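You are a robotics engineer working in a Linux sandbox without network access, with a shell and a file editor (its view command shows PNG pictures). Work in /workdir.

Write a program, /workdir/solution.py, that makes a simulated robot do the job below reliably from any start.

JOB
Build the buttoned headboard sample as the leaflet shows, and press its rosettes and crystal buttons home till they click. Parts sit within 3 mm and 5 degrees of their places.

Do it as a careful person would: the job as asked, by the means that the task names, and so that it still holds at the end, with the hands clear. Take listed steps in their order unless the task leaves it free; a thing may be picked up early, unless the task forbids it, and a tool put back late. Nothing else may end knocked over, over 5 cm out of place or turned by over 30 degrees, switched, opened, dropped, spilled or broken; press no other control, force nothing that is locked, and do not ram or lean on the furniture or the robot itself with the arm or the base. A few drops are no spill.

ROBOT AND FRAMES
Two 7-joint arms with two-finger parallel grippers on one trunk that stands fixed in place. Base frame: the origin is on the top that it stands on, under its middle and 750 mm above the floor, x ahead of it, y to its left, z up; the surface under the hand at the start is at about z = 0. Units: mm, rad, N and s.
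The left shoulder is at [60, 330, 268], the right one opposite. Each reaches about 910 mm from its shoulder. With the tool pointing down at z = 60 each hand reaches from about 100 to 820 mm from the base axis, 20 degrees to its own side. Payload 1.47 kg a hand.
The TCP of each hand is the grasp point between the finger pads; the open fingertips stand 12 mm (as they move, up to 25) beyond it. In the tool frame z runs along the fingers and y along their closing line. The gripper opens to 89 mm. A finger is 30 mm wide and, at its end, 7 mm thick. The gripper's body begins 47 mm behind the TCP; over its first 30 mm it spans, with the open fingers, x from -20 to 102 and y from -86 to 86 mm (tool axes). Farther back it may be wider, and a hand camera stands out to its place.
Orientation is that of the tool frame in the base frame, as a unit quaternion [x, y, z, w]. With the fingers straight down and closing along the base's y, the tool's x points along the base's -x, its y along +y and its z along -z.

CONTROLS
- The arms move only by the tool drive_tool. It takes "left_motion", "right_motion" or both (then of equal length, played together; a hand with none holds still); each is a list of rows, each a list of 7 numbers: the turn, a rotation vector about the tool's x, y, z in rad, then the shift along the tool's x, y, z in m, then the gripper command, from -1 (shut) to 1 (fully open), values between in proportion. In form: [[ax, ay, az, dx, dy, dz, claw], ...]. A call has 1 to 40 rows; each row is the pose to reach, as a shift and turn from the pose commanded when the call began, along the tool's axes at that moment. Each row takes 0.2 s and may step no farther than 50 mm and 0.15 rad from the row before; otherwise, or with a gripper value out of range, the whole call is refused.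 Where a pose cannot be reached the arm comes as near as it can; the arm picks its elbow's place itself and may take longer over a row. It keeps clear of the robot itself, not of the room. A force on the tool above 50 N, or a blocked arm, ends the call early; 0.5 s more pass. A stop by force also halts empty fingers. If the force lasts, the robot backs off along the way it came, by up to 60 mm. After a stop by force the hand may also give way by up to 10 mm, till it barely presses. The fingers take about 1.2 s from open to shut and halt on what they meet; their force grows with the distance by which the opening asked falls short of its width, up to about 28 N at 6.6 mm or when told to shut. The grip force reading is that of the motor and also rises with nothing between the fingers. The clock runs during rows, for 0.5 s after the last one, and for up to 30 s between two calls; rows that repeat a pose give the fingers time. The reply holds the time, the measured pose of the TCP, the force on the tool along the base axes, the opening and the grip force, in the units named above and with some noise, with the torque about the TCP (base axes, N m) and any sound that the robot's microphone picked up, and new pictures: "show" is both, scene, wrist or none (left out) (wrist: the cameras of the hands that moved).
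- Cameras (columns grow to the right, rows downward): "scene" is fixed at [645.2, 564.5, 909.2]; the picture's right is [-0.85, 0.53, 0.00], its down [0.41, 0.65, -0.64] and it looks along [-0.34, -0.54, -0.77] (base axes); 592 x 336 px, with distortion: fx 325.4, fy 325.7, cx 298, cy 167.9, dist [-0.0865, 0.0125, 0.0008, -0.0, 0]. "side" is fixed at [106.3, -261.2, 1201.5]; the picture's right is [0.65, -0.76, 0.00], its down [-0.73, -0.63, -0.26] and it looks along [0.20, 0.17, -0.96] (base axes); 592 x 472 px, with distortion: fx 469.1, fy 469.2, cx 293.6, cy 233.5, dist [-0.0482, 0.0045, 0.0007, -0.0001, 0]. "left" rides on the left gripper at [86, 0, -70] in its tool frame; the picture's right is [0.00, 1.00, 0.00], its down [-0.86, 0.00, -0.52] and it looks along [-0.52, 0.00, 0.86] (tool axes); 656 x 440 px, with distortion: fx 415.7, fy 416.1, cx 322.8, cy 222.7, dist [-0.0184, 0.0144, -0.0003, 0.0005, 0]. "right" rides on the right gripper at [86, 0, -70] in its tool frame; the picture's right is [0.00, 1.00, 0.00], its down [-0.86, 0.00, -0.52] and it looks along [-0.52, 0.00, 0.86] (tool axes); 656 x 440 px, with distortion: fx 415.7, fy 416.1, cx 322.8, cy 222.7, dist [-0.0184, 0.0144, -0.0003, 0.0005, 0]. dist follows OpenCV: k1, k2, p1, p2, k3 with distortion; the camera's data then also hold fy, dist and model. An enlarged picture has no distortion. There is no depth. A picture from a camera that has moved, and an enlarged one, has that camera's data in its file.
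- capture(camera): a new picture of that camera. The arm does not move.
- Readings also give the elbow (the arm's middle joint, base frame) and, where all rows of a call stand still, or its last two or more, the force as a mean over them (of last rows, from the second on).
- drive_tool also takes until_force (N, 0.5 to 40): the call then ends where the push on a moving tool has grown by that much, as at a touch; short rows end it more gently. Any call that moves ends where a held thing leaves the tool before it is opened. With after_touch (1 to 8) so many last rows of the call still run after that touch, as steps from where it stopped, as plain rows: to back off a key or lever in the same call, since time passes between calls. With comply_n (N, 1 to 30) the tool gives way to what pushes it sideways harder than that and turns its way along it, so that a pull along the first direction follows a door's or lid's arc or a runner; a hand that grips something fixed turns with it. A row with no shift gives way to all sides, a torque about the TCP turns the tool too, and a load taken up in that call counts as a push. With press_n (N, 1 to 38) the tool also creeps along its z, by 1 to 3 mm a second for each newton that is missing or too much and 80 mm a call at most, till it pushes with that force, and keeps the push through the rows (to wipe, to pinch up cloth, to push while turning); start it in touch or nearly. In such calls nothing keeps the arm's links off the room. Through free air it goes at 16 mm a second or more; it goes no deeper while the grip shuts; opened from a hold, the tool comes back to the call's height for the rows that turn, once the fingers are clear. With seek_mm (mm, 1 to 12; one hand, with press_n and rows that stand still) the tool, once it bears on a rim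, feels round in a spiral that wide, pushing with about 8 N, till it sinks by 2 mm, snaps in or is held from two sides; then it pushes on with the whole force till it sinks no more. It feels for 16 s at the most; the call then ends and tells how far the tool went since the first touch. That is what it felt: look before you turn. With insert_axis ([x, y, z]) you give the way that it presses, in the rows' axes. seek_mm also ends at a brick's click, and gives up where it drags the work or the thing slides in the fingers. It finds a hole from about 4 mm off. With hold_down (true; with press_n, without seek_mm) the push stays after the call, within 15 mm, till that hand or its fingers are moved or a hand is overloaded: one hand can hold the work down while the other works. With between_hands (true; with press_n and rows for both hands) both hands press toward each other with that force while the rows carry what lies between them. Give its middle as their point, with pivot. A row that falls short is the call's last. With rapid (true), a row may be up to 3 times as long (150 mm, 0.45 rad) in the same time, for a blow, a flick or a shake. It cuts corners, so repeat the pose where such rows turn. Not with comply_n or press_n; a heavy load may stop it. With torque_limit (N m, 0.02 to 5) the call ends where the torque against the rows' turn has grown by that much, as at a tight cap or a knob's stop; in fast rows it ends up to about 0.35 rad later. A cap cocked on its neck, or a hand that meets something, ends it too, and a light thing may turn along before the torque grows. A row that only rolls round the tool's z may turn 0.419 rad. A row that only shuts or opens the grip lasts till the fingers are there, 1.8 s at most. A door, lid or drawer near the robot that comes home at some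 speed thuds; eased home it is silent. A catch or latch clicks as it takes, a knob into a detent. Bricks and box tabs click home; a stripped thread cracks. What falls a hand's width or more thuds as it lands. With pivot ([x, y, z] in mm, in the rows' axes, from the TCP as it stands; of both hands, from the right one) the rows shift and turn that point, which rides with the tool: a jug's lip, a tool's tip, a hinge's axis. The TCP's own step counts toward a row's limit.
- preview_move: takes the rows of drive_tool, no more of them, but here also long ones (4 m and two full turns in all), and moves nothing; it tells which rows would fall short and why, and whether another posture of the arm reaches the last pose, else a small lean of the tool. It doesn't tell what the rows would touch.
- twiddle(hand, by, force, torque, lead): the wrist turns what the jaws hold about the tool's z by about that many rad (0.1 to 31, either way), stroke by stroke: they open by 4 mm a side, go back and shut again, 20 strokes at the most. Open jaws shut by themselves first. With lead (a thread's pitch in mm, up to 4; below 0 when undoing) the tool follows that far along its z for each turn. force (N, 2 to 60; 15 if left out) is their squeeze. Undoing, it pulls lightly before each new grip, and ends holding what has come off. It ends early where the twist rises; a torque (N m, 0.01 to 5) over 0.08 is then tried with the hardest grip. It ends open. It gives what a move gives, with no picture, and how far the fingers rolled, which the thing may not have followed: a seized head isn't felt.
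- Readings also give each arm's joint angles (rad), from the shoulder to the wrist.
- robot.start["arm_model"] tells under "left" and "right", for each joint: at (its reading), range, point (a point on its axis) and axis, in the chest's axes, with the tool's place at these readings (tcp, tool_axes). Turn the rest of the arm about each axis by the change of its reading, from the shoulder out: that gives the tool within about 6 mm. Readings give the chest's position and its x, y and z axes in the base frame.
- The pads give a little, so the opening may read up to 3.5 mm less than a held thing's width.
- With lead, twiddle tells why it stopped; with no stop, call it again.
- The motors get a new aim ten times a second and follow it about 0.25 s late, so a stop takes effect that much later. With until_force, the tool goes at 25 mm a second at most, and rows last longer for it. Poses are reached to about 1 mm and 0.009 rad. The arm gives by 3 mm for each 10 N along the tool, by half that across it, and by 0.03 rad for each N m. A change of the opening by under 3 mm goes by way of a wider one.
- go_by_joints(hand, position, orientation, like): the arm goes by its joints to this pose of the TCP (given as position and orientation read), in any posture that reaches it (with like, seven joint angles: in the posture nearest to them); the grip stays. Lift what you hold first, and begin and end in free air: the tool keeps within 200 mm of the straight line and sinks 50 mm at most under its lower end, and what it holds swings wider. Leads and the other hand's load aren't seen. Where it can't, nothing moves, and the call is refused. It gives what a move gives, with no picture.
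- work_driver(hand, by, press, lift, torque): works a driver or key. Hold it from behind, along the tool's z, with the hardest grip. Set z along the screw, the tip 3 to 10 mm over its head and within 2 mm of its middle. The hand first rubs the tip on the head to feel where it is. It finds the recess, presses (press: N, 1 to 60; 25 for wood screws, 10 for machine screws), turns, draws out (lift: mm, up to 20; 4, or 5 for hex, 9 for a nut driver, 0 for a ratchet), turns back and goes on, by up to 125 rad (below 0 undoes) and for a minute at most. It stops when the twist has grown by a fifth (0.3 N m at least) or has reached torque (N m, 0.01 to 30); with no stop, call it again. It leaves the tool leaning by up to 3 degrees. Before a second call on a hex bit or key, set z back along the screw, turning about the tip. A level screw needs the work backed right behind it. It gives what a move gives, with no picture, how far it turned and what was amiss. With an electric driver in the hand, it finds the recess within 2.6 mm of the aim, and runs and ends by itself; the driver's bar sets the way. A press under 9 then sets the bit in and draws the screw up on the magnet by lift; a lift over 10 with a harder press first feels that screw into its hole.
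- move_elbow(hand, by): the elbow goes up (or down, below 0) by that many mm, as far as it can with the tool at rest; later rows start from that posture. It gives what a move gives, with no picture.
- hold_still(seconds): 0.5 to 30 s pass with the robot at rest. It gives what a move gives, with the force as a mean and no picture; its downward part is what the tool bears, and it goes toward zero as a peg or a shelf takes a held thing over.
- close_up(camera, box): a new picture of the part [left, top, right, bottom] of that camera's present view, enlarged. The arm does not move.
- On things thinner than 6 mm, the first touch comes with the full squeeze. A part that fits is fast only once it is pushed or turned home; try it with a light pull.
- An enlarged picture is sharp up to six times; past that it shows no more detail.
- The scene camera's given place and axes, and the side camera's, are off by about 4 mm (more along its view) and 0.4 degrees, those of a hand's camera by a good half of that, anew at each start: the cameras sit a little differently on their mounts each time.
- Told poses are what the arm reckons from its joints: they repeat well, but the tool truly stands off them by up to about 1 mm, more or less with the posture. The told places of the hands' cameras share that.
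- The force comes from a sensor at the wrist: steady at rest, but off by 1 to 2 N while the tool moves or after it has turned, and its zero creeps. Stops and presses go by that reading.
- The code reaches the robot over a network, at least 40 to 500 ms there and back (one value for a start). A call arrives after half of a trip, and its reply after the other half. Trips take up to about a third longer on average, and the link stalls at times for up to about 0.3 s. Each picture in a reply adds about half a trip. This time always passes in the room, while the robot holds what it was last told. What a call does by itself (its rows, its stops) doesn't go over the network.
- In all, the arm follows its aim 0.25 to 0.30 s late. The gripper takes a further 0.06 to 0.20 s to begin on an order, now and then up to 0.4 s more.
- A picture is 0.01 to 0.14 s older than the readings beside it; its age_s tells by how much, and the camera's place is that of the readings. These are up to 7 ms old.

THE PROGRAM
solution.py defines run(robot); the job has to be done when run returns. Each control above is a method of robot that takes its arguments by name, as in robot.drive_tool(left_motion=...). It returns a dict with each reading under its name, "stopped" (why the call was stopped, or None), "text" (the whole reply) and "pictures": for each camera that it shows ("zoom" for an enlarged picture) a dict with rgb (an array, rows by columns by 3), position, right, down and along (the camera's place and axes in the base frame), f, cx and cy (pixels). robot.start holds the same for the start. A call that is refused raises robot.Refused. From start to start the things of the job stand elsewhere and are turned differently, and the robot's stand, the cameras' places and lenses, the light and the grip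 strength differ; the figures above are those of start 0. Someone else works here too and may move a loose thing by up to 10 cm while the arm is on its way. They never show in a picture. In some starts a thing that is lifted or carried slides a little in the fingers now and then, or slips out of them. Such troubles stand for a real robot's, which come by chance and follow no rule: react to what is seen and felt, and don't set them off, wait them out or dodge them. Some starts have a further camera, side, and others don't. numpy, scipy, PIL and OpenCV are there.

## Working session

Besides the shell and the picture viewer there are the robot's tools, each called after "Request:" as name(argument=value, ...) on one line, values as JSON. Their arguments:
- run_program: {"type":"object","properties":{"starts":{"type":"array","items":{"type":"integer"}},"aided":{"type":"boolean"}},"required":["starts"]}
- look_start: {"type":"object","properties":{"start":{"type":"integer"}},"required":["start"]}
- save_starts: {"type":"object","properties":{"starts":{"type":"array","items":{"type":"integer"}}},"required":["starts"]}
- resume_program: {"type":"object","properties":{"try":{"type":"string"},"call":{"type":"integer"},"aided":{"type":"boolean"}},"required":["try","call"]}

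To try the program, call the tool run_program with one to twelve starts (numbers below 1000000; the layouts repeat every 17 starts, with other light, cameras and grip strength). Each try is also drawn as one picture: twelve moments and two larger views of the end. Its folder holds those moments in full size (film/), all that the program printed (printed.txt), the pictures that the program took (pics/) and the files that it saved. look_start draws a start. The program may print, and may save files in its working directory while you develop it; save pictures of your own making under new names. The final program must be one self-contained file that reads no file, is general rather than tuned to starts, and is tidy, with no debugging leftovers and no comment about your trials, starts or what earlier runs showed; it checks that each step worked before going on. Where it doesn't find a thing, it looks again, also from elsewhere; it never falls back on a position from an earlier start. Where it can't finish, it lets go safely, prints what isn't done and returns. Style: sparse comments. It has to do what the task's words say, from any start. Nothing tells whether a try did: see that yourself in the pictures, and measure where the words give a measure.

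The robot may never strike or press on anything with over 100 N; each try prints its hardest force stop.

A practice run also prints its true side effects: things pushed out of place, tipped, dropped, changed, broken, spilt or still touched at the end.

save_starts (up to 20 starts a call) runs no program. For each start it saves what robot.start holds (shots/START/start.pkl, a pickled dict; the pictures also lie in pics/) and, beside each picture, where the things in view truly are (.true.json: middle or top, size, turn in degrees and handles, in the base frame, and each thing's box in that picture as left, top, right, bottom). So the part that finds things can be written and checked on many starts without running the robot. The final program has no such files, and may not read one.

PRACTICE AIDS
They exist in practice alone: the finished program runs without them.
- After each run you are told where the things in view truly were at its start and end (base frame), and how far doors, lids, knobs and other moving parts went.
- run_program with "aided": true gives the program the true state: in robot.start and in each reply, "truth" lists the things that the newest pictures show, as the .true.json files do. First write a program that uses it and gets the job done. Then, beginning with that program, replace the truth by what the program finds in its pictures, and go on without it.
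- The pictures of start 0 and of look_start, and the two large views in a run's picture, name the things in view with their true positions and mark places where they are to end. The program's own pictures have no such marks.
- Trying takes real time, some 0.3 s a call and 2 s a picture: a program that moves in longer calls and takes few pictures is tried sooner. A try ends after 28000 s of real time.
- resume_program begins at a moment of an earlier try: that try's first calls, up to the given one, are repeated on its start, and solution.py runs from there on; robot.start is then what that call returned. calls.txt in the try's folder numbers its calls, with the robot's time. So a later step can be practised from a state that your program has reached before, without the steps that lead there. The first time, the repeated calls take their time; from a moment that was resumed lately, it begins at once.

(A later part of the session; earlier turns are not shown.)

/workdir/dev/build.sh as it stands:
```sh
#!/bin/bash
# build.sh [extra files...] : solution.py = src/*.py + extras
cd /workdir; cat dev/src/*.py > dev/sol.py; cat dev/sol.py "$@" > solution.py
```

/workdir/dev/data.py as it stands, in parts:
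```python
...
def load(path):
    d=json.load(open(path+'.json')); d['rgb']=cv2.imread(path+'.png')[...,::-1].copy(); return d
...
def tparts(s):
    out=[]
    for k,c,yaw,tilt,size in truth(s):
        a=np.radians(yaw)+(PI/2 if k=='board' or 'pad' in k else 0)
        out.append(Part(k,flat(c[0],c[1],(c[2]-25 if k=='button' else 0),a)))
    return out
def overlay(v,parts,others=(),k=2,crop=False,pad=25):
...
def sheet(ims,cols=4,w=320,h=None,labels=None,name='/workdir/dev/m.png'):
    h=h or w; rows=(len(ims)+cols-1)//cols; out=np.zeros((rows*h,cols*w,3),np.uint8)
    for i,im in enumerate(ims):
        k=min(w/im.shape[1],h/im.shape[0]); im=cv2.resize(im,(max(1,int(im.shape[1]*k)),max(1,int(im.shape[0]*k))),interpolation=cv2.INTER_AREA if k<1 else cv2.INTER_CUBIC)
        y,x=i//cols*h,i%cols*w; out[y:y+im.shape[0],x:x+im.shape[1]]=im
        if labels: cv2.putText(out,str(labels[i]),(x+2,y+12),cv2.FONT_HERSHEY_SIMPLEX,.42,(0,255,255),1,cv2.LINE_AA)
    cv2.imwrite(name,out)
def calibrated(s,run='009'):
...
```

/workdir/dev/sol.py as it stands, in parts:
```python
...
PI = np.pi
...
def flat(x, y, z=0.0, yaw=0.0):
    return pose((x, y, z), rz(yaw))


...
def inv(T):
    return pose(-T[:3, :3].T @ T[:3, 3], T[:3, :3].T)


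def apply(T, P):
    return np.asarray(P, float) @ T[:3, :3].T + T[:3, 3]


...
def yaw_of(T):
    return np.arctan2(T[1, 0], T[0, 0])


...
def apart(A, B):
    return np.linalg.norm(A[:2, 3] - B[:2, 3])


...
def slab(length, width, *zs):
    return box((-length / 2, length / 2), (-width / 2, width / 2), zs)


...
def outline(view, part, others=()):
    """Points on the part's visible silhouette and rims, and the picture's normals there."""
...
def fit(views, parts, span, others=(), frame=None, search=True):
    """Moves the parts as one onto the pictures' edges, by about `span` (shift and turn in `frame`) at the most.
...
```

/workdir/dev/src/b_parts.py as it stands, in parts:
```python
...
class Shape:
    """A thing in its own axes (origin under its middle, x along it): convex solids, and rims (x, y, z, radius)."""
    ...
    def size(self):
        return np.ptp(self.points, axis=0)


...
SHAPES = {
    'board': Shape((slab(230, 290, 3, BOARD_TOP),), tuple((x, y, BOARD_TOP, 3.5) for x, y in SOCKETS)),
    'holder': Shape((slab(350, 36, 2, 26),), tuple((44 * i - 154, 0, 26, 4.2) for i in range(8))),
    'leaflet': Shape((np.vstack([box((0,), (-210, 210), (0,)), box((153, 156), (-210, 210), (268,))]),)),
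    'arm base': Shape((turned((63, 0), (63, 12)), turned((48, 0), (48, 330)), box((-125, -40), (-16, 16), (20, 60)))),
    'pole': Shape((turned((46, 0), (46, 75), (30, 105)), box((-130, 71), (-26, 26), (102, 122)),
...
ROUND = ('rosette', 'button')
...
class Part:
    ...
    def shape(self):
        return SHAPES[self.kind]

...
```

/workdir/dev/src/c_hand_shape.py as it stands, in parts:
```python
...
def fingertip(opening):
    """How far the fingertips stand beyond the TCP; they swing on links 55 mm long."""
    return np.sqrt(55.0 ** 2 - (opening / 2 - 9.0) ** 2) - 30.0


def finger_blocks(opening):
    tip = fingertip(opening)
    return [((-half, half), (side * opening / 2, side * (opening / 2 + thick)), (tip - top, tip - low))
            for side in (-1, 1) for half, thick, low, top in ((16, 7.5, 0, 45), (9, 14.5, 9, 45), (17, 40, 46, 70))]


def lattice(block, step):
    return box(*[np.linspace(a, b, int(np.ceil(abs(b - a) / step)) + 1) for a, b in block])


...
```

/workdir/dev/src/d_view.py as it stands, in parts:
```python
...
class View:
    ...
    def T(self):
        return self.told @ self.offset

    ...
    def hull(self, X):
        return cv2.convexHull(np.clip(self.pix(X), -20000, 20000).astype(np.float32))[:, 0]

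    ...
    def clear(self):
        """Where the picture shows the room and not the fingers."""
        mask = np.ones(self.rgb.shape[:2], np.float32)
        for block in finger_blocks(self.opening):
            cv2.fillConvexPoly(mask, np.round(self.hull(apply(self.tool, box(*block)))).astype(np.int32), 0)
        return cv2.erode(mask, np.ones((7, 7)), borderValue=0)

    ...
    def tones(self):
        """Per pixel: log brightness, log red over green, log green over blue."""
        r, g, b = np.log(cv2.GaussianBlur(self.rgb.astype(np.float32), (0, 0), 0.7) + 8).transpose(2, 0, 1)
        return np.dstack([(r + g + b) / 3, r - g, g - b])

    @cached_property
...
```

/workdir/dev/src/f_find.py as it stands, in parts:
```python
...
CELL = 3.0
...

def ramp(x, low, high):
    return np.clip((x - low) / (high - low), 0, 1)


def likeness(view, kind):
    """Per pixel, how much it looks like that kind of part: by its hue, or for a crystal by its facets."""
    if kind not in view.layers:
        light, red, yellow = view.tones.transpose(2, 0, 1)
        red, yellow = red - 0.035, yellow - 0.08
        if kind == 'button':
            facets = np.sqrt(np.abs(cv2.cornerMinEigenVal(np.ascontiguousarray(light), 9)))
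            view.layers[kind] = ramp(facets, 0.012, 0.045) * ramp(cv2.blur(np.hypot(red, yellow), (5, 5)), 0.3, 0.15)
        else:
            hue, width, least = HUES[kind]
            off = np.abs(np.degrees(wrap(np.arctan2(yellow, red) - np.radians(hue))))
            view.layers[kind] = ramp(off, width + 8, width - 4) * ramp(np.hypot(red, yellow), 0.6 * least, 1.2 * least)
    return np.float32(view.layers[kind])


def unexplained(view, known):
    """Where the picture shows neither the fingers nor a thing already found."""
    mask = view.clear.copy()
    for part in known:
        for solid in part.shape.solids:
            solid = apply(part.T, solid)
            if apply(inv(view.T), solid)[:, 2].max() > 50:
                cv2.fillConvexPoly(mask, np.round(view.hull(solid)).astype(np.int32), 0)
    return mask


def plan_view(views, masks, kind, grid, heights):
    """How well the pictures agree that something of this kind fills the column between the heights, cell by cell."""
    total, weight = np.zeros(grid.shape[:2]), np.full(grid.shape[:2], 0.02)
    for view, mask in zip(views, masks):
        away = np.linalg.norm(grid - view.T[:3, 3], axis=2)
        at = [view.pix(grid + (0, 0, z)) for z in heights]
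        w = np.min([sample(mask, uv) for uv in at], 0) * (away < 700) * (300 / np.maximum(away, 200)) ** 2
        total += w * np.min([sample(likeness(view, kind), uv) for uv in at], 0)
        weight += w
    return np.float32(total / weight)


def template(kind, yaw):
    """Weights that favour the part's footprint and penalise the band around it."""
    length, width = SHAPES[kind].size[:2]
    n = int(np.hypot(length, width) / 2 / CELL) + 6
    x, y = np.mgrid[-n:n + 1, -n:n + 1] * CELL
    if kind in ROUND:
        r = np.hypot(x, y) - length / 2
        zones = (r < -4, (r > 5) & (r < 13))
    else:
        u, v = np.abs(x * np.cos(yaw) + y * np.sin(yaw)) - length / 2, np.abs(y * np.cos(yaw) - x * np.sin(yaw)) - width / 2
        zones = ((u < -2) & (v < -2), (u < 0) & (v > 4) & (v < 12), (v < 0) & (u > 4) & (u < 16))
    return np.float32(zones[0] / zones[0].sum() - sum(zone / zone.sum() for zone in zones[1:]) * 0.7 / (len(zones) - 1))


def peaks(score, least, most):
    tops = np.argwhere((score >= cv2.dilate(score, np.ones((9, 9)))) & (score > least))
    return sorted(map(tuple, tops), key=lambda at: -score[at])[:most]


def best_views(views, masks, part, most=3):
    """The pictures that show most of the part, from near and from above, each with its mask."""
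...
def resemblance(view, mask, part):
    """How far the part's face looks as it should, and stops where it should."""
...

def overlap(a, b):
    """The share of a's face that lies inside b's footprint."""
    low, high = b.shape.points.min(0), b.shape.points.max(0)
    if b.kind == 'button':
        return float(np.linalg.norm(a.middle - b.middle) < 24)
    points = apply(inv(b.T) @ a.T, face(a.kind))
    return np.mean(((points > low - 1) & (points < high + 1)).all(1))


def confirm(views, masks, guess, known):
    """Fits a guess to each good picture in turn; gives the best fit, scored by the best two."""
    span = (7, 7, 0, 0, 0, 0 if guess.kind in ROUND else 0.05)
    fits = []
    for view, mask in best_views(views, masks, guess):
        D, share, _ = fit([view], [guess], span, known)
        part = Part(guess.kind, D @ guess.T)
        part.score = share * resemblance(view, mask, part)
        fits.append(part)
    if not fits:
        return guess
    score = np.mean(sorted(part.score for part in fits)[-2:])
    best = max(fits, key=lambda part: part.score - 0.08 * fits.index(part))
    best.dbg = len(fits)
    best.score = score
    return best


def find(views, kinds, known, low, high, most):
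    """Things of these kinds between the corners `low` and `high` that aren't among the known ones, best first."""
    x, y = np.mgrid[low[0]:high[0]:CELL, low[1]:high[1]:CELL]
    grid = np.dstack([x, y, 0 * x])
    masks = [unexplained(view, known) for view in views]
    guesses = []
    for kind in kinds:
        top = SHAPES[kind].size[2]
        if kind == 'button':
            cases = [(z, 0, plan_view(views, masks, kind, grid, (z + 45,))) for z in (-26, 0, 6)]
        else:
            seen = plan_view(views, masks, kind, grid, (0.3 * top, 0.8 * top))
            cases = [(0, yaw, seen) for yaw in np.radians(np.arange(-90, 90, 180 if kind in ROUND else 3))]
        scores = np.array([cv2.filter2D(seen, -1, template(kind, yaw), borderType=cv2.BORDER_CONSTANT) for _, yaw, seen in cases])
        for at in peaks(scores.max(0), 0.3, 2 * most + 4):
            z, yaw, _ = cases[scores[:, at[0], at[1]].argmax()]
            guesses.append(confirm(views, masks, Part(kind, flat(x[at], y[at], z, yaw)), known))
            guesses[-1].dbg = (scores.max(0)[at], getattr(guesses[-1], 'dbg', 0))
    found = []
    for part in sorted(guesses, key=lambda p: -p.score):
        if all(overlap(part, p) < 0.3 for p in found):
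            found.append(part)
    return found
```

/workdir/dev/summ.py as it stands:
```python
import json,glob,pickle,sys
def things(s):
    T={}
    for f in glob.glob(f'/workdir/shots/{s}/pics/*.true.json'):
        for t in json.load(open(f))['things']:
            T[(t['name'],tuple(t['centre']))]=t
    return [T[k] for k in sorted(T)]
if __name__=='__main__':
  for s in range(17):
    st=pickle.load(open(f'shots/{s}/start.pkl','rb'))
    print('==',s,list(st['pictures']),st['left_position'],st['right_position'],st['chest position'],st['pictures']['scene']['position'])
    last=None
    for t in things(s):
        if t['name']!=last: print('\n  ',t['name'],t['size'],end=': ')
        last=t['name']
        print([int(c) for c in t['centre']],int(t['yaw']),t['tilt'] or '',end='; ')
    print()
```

View /workdir/dev/m.png

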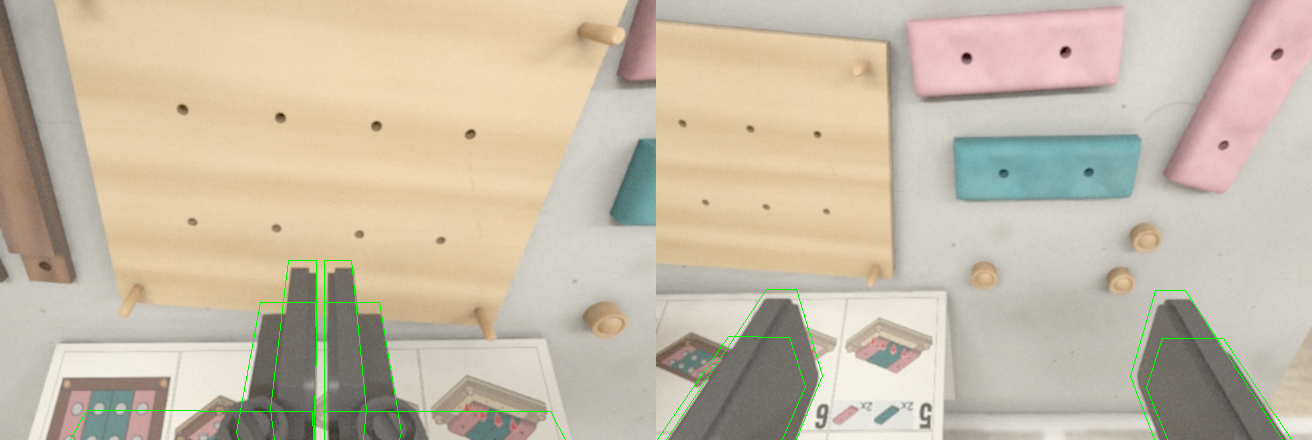

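```bash
cd /workdir; python3 - <<'E'
p='/workdir/dev/src/c_hand_shape.py'; s=open(p).read()
a=s.index('def finger_blocks'); b=s.index('def lattice')
s=s[:a]+'''def finger_blocks(opening, layers=((15.5, 7.5, 0, 50), (9, 15, 9, 55))):
    tip = fingertip(opening)
    return [((-half, half), (side * opening / 2, side * (opening / 2 + thick)), (tip - top, tip - low))
            for side in (-1, 1) for half, thick, low, top in layers]


'''+s[b:]
open(p,'w').write(s)
p='/workdir/dev/src/d_view.py'; s=open(p).read()
s=s.replace('''        """Per pixel: log brightness, log red over green, log green over blue."""
        r, g, b = np.log(cv2.GaussianBlur(self.rgb.astype(np.float32), (0, 0), 0.7) + 8).transpose(2, 0, 1)
        return np.dstack([(r + g + b) / 3, r - g, g - b])
''','''        """Per pixel: log brightness, and how much redder and yellower it is than the grey table."""
        r, g, b = np.log(cv2.GaussianBlur(self.rgb.astype(np.float32), (0, 0), 0.7) + 8).transpose(2, 0, 1)
        tint = cv2.GaussianBlur(np.dstack([r - g, g - b]), (0, 0), 1) - np.float32([0.035, 0.08])
        grey = (np.abs(tint) < (0.06, 0.09)).all(2) & (g > 4.2) & (r < 5.5)
        if grey.mean() > 0.05:
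            tint -= np.median(tint[grey], axis=0)
        return (r + g + b) / 3, tint
''')
open(p,'w').write(s)
p='/workdir/dev/src/f_find.py'; s=open(p).read()
a=s.index('HUES'); b=s.index('def ramp')
s=s[:a]+'''WALNUT, BEECH = ((0.075, -0.005), (0.36, 0.26)), ((0.14, 0.17), (0.36, 0.45))
TINTS = {'teal pad': ((-0.3, -0.05), (-0.75, -0.1)), 'pink pad': ((0.17, -0.08), (0.5, -0.12)), 'stile': WALNUT, 'rail': WALNUT,
         'rosette': BEECH, 'holder': BEECH, 'board': ((0.08, 0.2), (0.24, 0.42))}


'''+s[b:]
a=s.index('def likeness'); b=s.index('def unexplained')
s=s[:a]+'''def likeness(view, kind):
    """Per pixel, how much it looks like that kind: by its tint (from glared to deep), or for a crystal by its facets."""
    if kind not in view.layers:
        light, tint = view.tones
        colour = np.linalg.norm(tint, axis=2)
        if kind == 'button':
            facets = np.sqrt(np.abs(cv2.cornerMinEigenVal(light, 9)))
            layer = ramp(facets, 0.012, 0.045) * ramp(cv2.blur(colour, (5, 5)), 0.3, 0.15)
        else:
            pale, deep = np.float32(TINTS[kind])
            depth = np.clip((tint - pale) @ (deep - pale) / ((deep - pale) ** 2).sum(), 0, 1)
            off = np.linalg.norm(tint - pale - depth[..., None] * (deep - pale), axis=2)
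            layer = ramp(off / (0.03 + 0.25 * colour), 1.3, 0.8)
        view.layers[kind] = np.float32(layer)
    return view.layers[kind]


'''+s[b:]
a=s.index('def unexplained'); b=s.index('def plan_view')
s=s[:a]+'''def unexplained(view, known):
    """Where the picture shows neither the fingers nor a thing already found."""
    mask = view.clear.copy()
    for part in known:
        for solid in part.shape.solids:
            solid = apply(part.T, solid)
            if apply(inv(view.T), solid)[:, 2].max() > 50:
                cv2.fillConvexPoly(mask, np.round(view.hull(solid)).astype(np.int32), 0)
    return mask


'''+s[b:]
a=s.index('def overlap'); b=s.index('def confirm')
s=s[:a]+s[b:]
a=s.index('def confirm')
s=s[:a]+'''def confirm(views, masks, guess, known):
    """Fits a guess to each good picture in turn; gives the best fit, scored by the best two."""
    span = (7, 7, 0, 0, 0, 0 if guess.kind in ROUND else 0.05)
    fits = []
    for view, mask in best_views(views, masks, guess):
        D, share, _ = fit([view], [guess], span, known)
        part = Part(guess.kind, D @ guess.T)
        part.score = share * resemblance(view, mask, part)
        fits.append(part)
    if not fits:
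        return Part(guess.kind, guess.T)
    best = max(fits, key=lambda part: part.score - 0.08 * fits.index(part))
    scores = sorted(part.score for part in fits)[-2:]
    return Part(guess.kind, best.T, guess.score * (np.mean(scores) + scores[-1]) / 2 * (0.85 if len(fits) == 1 else 1))


def find(views, wanted, known, low, high):
    """The wanted things (kinds, with repeats) that lie between the corners `low` and `high`, apart from those known."""
    x, y = np.mgrid[low[0]:high[0]:CELL, low[1]:high[1]:CELL]
    grid = np.dstack([x, y, 0 * x])
    masks = [unexplained(view, known) for view in views]
    guesses = []
    for kind in set(wanted):
        top = SHAPES[kind].size[2]
        if kind == 'button':
            cases = [(z, 0, plan_view(views, masks, kind, grid, (z + 45,)) * (0.95 if z else 1)) for z in (-26, 0, 6)]
        else:
            seen = plan_view(views, masks, kind, grid, (0.3 * top, 0.8 * top))
            cases = [(0, yaw, seen) for yaw in np.radians(np.arange(-90, 90, 180 if kind in ROUND else 3))]
        scores = np.array([cv2.filter2D(seen, -1, template(kind, yaw), borderType=cv2.BORDER_CONSTANT) for _, yaw, seen in cases])
        for at in peaks(scores.max(0), 0.3, 2 * len(wanted) + 6):
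            z, yaw, _ = cases[scores[:, at[0], at[1]].argmax()]
            guesses.append(Part(kind, flat(x[at], y[at], z, yaw), scores[:, at[0], at[1]].max()))
    found, wanted = [], list(wanted)
    rated = [(confirm(views, masks, guess, known), guess, 0) for guess in guesses]
    while rated:
        rated.sort(key=lambda entry: entry[0].score)
        part, guess, rated_at = rated.pop()
        if part.score < 0.1 or part.kind not in wanted:
            continue
        if rated_at < len(found):
            rated.append((confirm(views, masks, guess, known + found), guess, len(found)))
        else:
            found.append(part)
            masks = [mask * unexplained(view, [part]) for view, mask in zip(views, masks)]
    return found


'''
open(p,'w').write(s)
E
cat > dev/t9.py <<'E'
from data import *
import time
for s in map(int,sys.argv[1:]):
    V,b=calibrated(s); TP=tparts(s); t0=time.time()
    known=[Part('arm base',flat(60,330)),Part('arm base',flat(60,-330)),Part('pole',flat(0,0))]
    print('== start',s)
    lo,hi=(-60,-700),(830,900)
    for kinds in (['board'],['holder'],['pink pad']*2+['teal pad']*2,['stile','rail']*2,['rosette']*4,['button']*8):
        n=len(kinds); F=find(V,kinds,known,lo,hi); line=[]
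        for i,p in enumerate(F[:n+2]):
            d=min([apart(p.T,t.T) for t in TP if t.kind==p.kind]+[999])
            line.append(('|| ' if i==n else '')+'%s%.2f'%(p.kind[0] if 'rail' in kinds else '',p.score)+('/%.0f'%d if d<15 else '@%.0f,%.0f,%.0f'%tuple(p.T[:3,3])))
        print(kinds[0][:3],' '.join(line),end='\n' if n>1 else ' ; ')
        known+=F[:n]
        if kinds==['board']:
            R=[]
            for x,y in product((145,170),(-45,0,45)):
                p=Part('leaflet',flat(b.T[0,3]+x,b.T[1,3]+y))
                W=[v for v in V if v.T[2,3]>300 and len(outline(v,p)[0])>30 and apply(inv(v.T),p.T[:3,3])[2]>100]
                D,p.score,_=fit(W,[p],(14,25,0,0,0,.09),frame=p.T); p.T=D@p.T; R.append(p)
            known.append(max(R,key=lambda p:p.score)); lo,hi=(-60,b.T[1,3]-700),(known[-1].T[0,3]+190,b.T[1,3]+700)
    print('%.1fs'%(time.time()-t0))
    pickle.dump([(p.kind,p.T) for p in known],open(f'/workdir/dev/found{s}.pkl','wb'))
E
bash dev/build.sh; cd dev; (python3 t9.py 0 1 2 3 4 > a.txt & python3 t9.py 5 6 7 8 > b.txt; wait); cat a.txt b.txt | sed 's/0\././g'
```

```text
== start 0
boa .85/1 ; hol .51@280,-120,0 ; pin .92/0 .84/1 .83/0 .82/1
sti s.82/1 r.79/1 s.76/1 r.65/1
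ros .70/0 .69/0 .57/2 .55/4 || .25@502,-742,0 .20@516,543,0
but .65/2 .63@257,-122,0 .59@196,-172,0 .59@257,-363,0 .57@136,116,0 .56@152,42,0 .54/2 .47/0 || .18@-54,-642,-26 .19@282,-153,6
18.6s
== start 1
boa .77/1 ; hol .48@290,-21,0 || .11@318,-679,0 .10@524,-339,0 ; pin .85/1 .84/1 .84/0 .78/1
sti r.77/1 r.75/1 s.66/1 s.55/2
ros .70/2 .67/1 .67/0 .56/4 || .20@337,679,0 .18@474,-682,0
but .63/3 .63@230,-265,0 .61@174,2,0 .60/3 .59@173,-82,0 .59@225,-172,0 .57@228,-12,0 .56/3 || .19@-58,-305,0 .18@749,-225,0
19.6s
== start 2
boa .79/1 ; hol .32@179,230,0 || .18@93,896,0 .14@539,-445,-0 ; pin .86/2 .85/1 .81/1 .74/1
sti s.85/0 r.80/0 s.76/1 r.74/0
ros .64/2 .58/2 .56/1 .54/5 || .22@562,-455,0 .22@256,885,0
but .64@46,104,0 .62/1 .61@255,-5,0 .53/1 .39@49,233,0 .39@82,22,0 .27@193,247,6 .23@515,930,-26 || .12@5,306,-26 .12@402,738,0
19.3s
== start 3
boa .64/1 ; hol .25@247,130,-0 || .14@114,796,0 ; pin .89/0 .84/1 .83/0 .72/1
sti s.81/2 s.77/1 r.75/2 r.74/1
ros .70/1 .68/1 .62/3 .59/4 || .24@584,-494,0 .24@218,-32,0
but .76/2 .63/2 .59@193,-104,0 .58@136,273,0 .58@128,64,0 .57@196,10,0 .53@115,-70,0 .50/2 || .18@741,12,-26 .17@6,304,-26
19.7s
== start 4
boa .71/0 ; hol .45@286,-12,0 || .14@330,-679,0 ; pin .84/1 .79/2 .73/1 .70/2
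sti r.84/1 s.80/1 r.75/1 s.72/1
ros .67/2 .64/1 .63/2 .61/3 || .30@479,-670,0 .25@334,-677,0
but .62/1 .61/8 .61@261,34,0 .60@159,-208,0 .57@201,-41,0 .54/4 .54@155,64,0 .52@254,-236,0 || .20@817,-144,0 .19@815,-206,-26
16.4s
== start 5
boa .71/2 ; hol .48@290,-12,0 ; pin .88/1 .81/1 .78/1 .72/0
sti s.83/3 s.79/2 r.78/2 r.77/3
ros .65/1 .62/2 .56/2 .51/7 || .31@338,680,0 .27@-52,665,0
but .63/1 .60@220,123,0 .58@201,185,0 .56/2 .56@221,-249,0 .55/2 .55@278,-190,0 .54@387,-267,0 || .24@17,-60,6 .20@790,-154,0
2.0s
== start 6
boa .79/1 ; hol .28@297,-18,0 || .14@500,646,0 ; pin .84/1 .79/0 .78/1 .77/0
sti s.83/1 s.81/1 r.75/1 r.72/2
ros .66/0 .57/1 .56/1 .49/2 || .29@266,-180,0 .26@584,687,0
but .61@189,-138,0 .57@214,-30,0 .55@185,138,0 .54@108,-96,0 .54/3 .51@185,63,0 .48/2 .43/10 || .24@811,-140,-26 .20@6,-304,-26
18.6s
== start 7
boa .63/0 || .12@398,-591,0 ; hol .40@278,230,0 || .23@488,-403,0 .19@255,-412,-0 ; pin .81/1 .81/1 .79/1 .76/1
sti s.79/1 r.78/1 s.77/0 r.77/2
ros .60/1 .56/2 .56/3 .52/3 || .30@107,-407,0 .29@398,974,0
but .55@410,-225,0 .54@149,78,0 .53@266,11,0 .52@198,468,0 .50/1 .49/2 .47/0 .43@227,287,0 || .37@522,908,0 .29@430,601,6
2.2s
== start 8
boa .68/1 ; hol .29@296,-121,0 || .12@109,562,0 .14@415,-294,0 ; pin .87/1 .85/2 .83/1 .73/3
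sti r.80/1 s.80/1 s.77/1 r.73/2 || s.12@269,-45,-0
ros .69/3 .59/1 .57/2 .54/3 || .32@266,-282,0 .26@270,45,0
but .61/2 .61/1 .60@277,-227,0 .59@401,-431,0 .57@193,-194,0 .56@222,-266,0 .54/1 .40@203,-339,0 || .20@-45,-620,-26 .18@19,-723,0
18.0s
```

```bash
cd /workdir/dev; cat > t5.py <<'E'
from data import *
ims=[];lab=[]
for s in (3,6,8):
    V,b=calibrated(s); K=[Part(*k) for k in pickle.load(open(f'found{s}.pkl','rb'))]; h=[p for p in K if p.kind=='holder'][0]
    masks=[unexplained(v,K[:5]) for v in V]
    for v,m in best_views(V,masks,h):
        im=overlay(v,[h],K,k=1); im[(likeness(v,'holder')*m)>.5,0]=255
        ims.append(im); lab.append(f'{s} {v.name}')
sheet(ims,3,437,293,labels=lab)
E
python3 t5.py
```

```text
(no output)
```

View /workdir/dev/m.png

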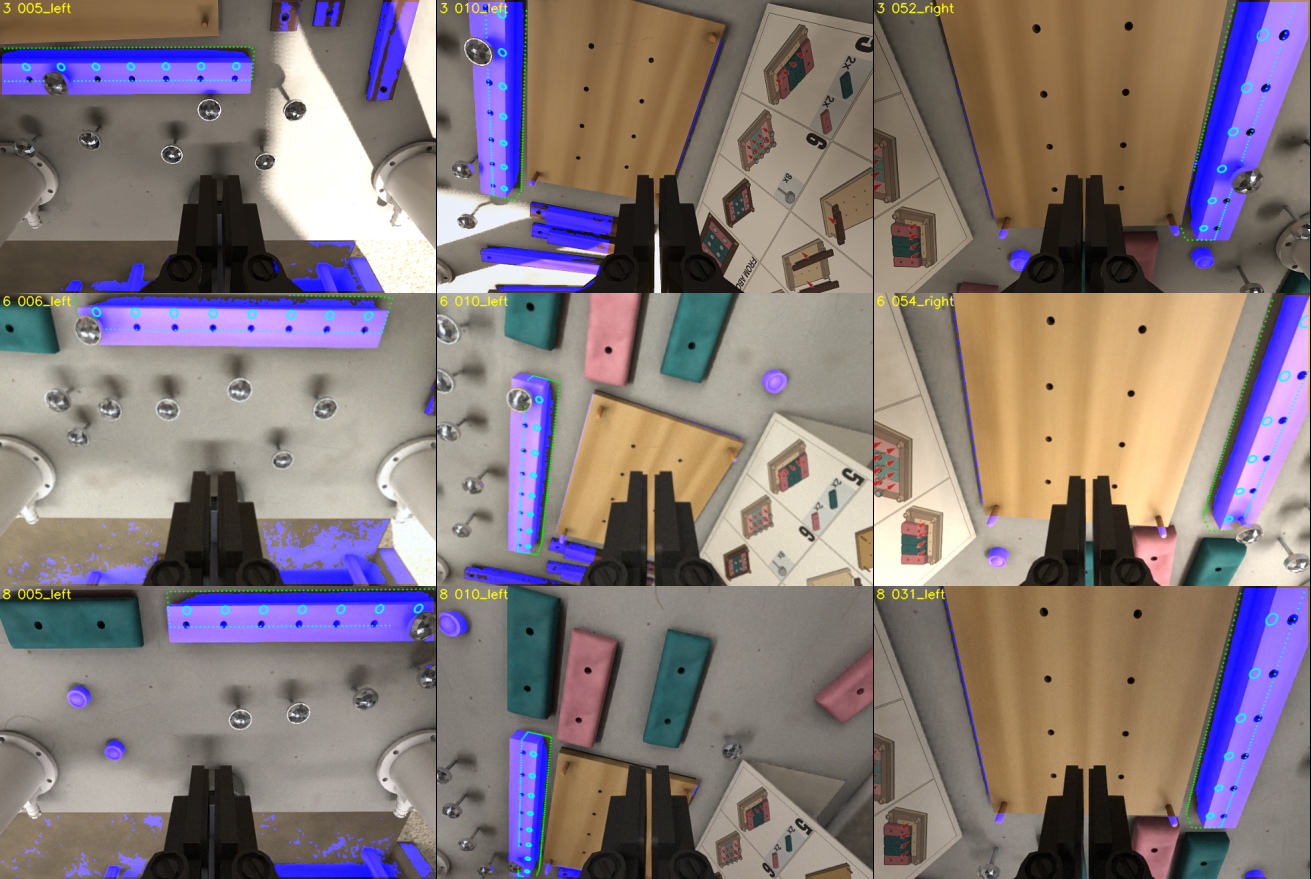

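```bash
cd /workdir/dev; cat > t5.py <<'E'
from data import *
s=8
V,b=calibrated(s); K=[Part(*k) for k in pickle.load(open(f'found{s}.pkl','rb'))]; h=[p for p in K if p.kind=='holder'][0]
masks=[unexplained(v,K[:5]) for v in V]
x,y=np.mgrid[240:340:3.,-130:-100:3.]; g=np.dstack([x,y,0*x])
print(plan_view(V,masks,'holder',g,(8,21)).mean(1))
for x0 in (276,280,284,288):
  for v,m in best_views(V,masks,h):
    p=Part('holder',flat(x0,-120,0,PI/2)); D,q,n=fit([v],[p],(7,7,0,0,0,.05),K[:5]); T=D@p.T; print(x0,v.name,T[:2,3],np.degrees(yaw_of(T)).round(1),round(q,2),n)
R=[]
W=[v for v,m in best_views(V,masks,h,6)]
for w,hh in product((30,33,36,40),(22,24,26,28,30)):
    SHAPES['x']=Shape((slab(350, w, 1, hh),), tuple((44 * i - 154, 0, hh, 3.8) for i in range(8))); p=Part('x',flat(280,-120,0,PI/2)); D,q,n=fit(W,[p],(4,4,0,0,0,.02),K[:5]); R.append((q,w,hh,*(D@p.T)[:2,3]))
print(np.array(sorted(R)[::-1][:5]))
E
python3 t5.py
```

```text
[0.   0.   0.   0.   0.   0.02 0.79 0.99 0.99 0.99 0.99 0.99 0.99 0.99 0.99 0.99 0.99 0.99 0.99 0.99 0.99 0.99 0.99 0.99 0.84 0.   0.   0.   0.   0.   0.   0.   0.
 0.  ]
276 005_left [ 280.24 -118.97] 90.3 0.68 302
276 010_left [ 279.34 -122.41] 89.9 0.56 349
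276 031_left [ 279.44 -120.1 ] 90.4 0.6 278
280 005_left [ 280.24 -118.95] 90.3 0.68 302
280 010_left [ 279.47 -122.45] 89.9 0.56 349
280 031_left [ 279.43 -120.14] 90.4 0.6 278
284 005_left [ 280.26 -118.98] 90.3 0.67 302
284 010_left [ 279.51 -122.44] 89.8 0.53 349
284 031_left [ 279.43 -120.1 ] 90.4 0.61 278
288 005_left [ 280.25 -118.95] 90.3 0.68 302
288 010_left [ 279.42 -122.37] 89.8 0.53 349
288 031_left [ 279.38 -120.13] 90.6 0.57 278
[[   0.69   40.     28.    281.   -120.73]
 [   0.68   40.     26.    280.25 -119.95]
 [   0.52   36.     28.    281.06 -120.71]
 [   0.51   36.     26.    279.63 -120.04]
 [   0.48   30.     26.    279.71 -120.04]]
```

```bash
cd /workdir; python3 - <<'E'
p='/workdir/dev/src/b_parts.py'; s=open(p).read()
s=s.replace("Shape((slab(350, 36, 2, 26),), tuple((44 * i - 154, 0, 26, 4.2) for i in range(8)))","Shape((slab(352, 40, 1, 26),), tuple((44 * i - 154, 0, 26, 3.8) for i in range(8)))")
open(p,'w').write(s)
p='/workdir/dev/src/f_find.py'; s=open(p).read()
s=s.replace("(0.3 * top, 0.8 * top)","(0.2 * top, 0.9 * top)")
s=s.replace("zones = ((u < -2) & (v < -2), (u < 0) & (v > 4) & (v < 12), (v < 0) & (u > 4) & (u < 16))","zones = ((u < -2) & (v < -2), (u < 0) * v * (v > 0) * (v < 13), (v < 0) * u * (u > 0) * (u < 17))")
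s=s.replace("""    masks = [unexplained(view, known) for view in views]
    guesses""","""    hiding = [part for part in known if 'button' not in wanted or part.kind == 'button' or part.shape.size[2] > 50]
    masks = [unexplained(view, hiding) for view in views]
    guesses""")
open(p,'w').write(s)
E
cat > dev/t5.py <<'E'
from data import *
def shape_scan(kind,make,grid,poses,span):
    R=[]
    for g in grid:
        SHAPES['x']=make(*g); Q=[]
        for v,T,K in poses:
            p=Part('x',T); D,q,n=fit([v],[p],span,K,search=False); Q.append(q)
        R.append((np.mean(Q),*g))
    print(kind); print(np.array(sorted(R)[::-1][:5]).round(3))
poses=[]
for s in (0,3,8):
    V,b=calibrated(s); masks=[unexplained(v,[b]) for v in V]
    h=find(V,['holder'],[b],(100,-400),(500,500))[0]; print(h.T[:2,3],h.score)
    for v,m in best_views(V,masks,h,5): D,q,n=fit([v],[h],(4,4,0,0,0,.02),[b]); poses.append((v,D@h.T,[b]))
shape_scan('holder',lambda l,w,hh,r:Shape((slab(l, w, 1, hh),), tuple((44 * i - 154, 0, hh, r) for i in range(8))),product((348,352,356),(40,),(25,26,27,28),(3.5,4)),poses,(2,2,0,0,0,.01))
E
bash dev/build.sh; cd dev; python3 t5.py;  python3 t9.py 2 6 | sed 's/0\././g'
```

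```text
[ 280.07 -120.25] 0.8017924028266203
[231.01 131.46] 0.6304219066274164
[ 280.56 -118.99] 0.689724689343643
holder
[[  0.85 348.    40.    27.     4.  ]
 [  0.84 348.    40.    26.     4.  ]
 [  0.84 352.    40.    26.     4.  ]
 [  0.84 352.    40.    27.     4.  ]
 [  0.83 348.    40.    27.     3.5 ]]
== start 2
boa .80/1 ; hol .65@179,230,0 || .16@91,899,0 .15@542,-447,0 ; pin .86/1 .85/2 .84/1 .75/1
sti s.86/1 r.79/0 s.76/1 r.73/0
ros .64/2 .58/2 .56/1 .54/5 || .23@257,888,0 .22@562,-455,0
but .64@46,104,0 .62/1 .59@255,-5,0 .54/1 .46@334,-18,0 .39@49,233,0 .39@82,22,0 .34/3 || .23@515,930,-26 .12@5,306,-26
18.3s
== start 6
boa .80/1 || .13@686,746,0 ; hol .57@281,-18,0 || .15@504,649,0 .12@325,-686,0 ; pin .85/1 .81/0 .79/1 .76/0
sti s.81/0 s.80/1 r.75/1 r.72/2
ros .62/0 .59/1 .56/1 .51/2 || .26@584,687,0 .24@333,680,0
but .61@189,-138,0 .57@214,-30,0 .55@185,138,0 .54@108,-96,0 .54/3 .53/5 .51@185,63,0 .48/2 || .24@811,-140,-26 .20@6,-304,-26
18.2s
```

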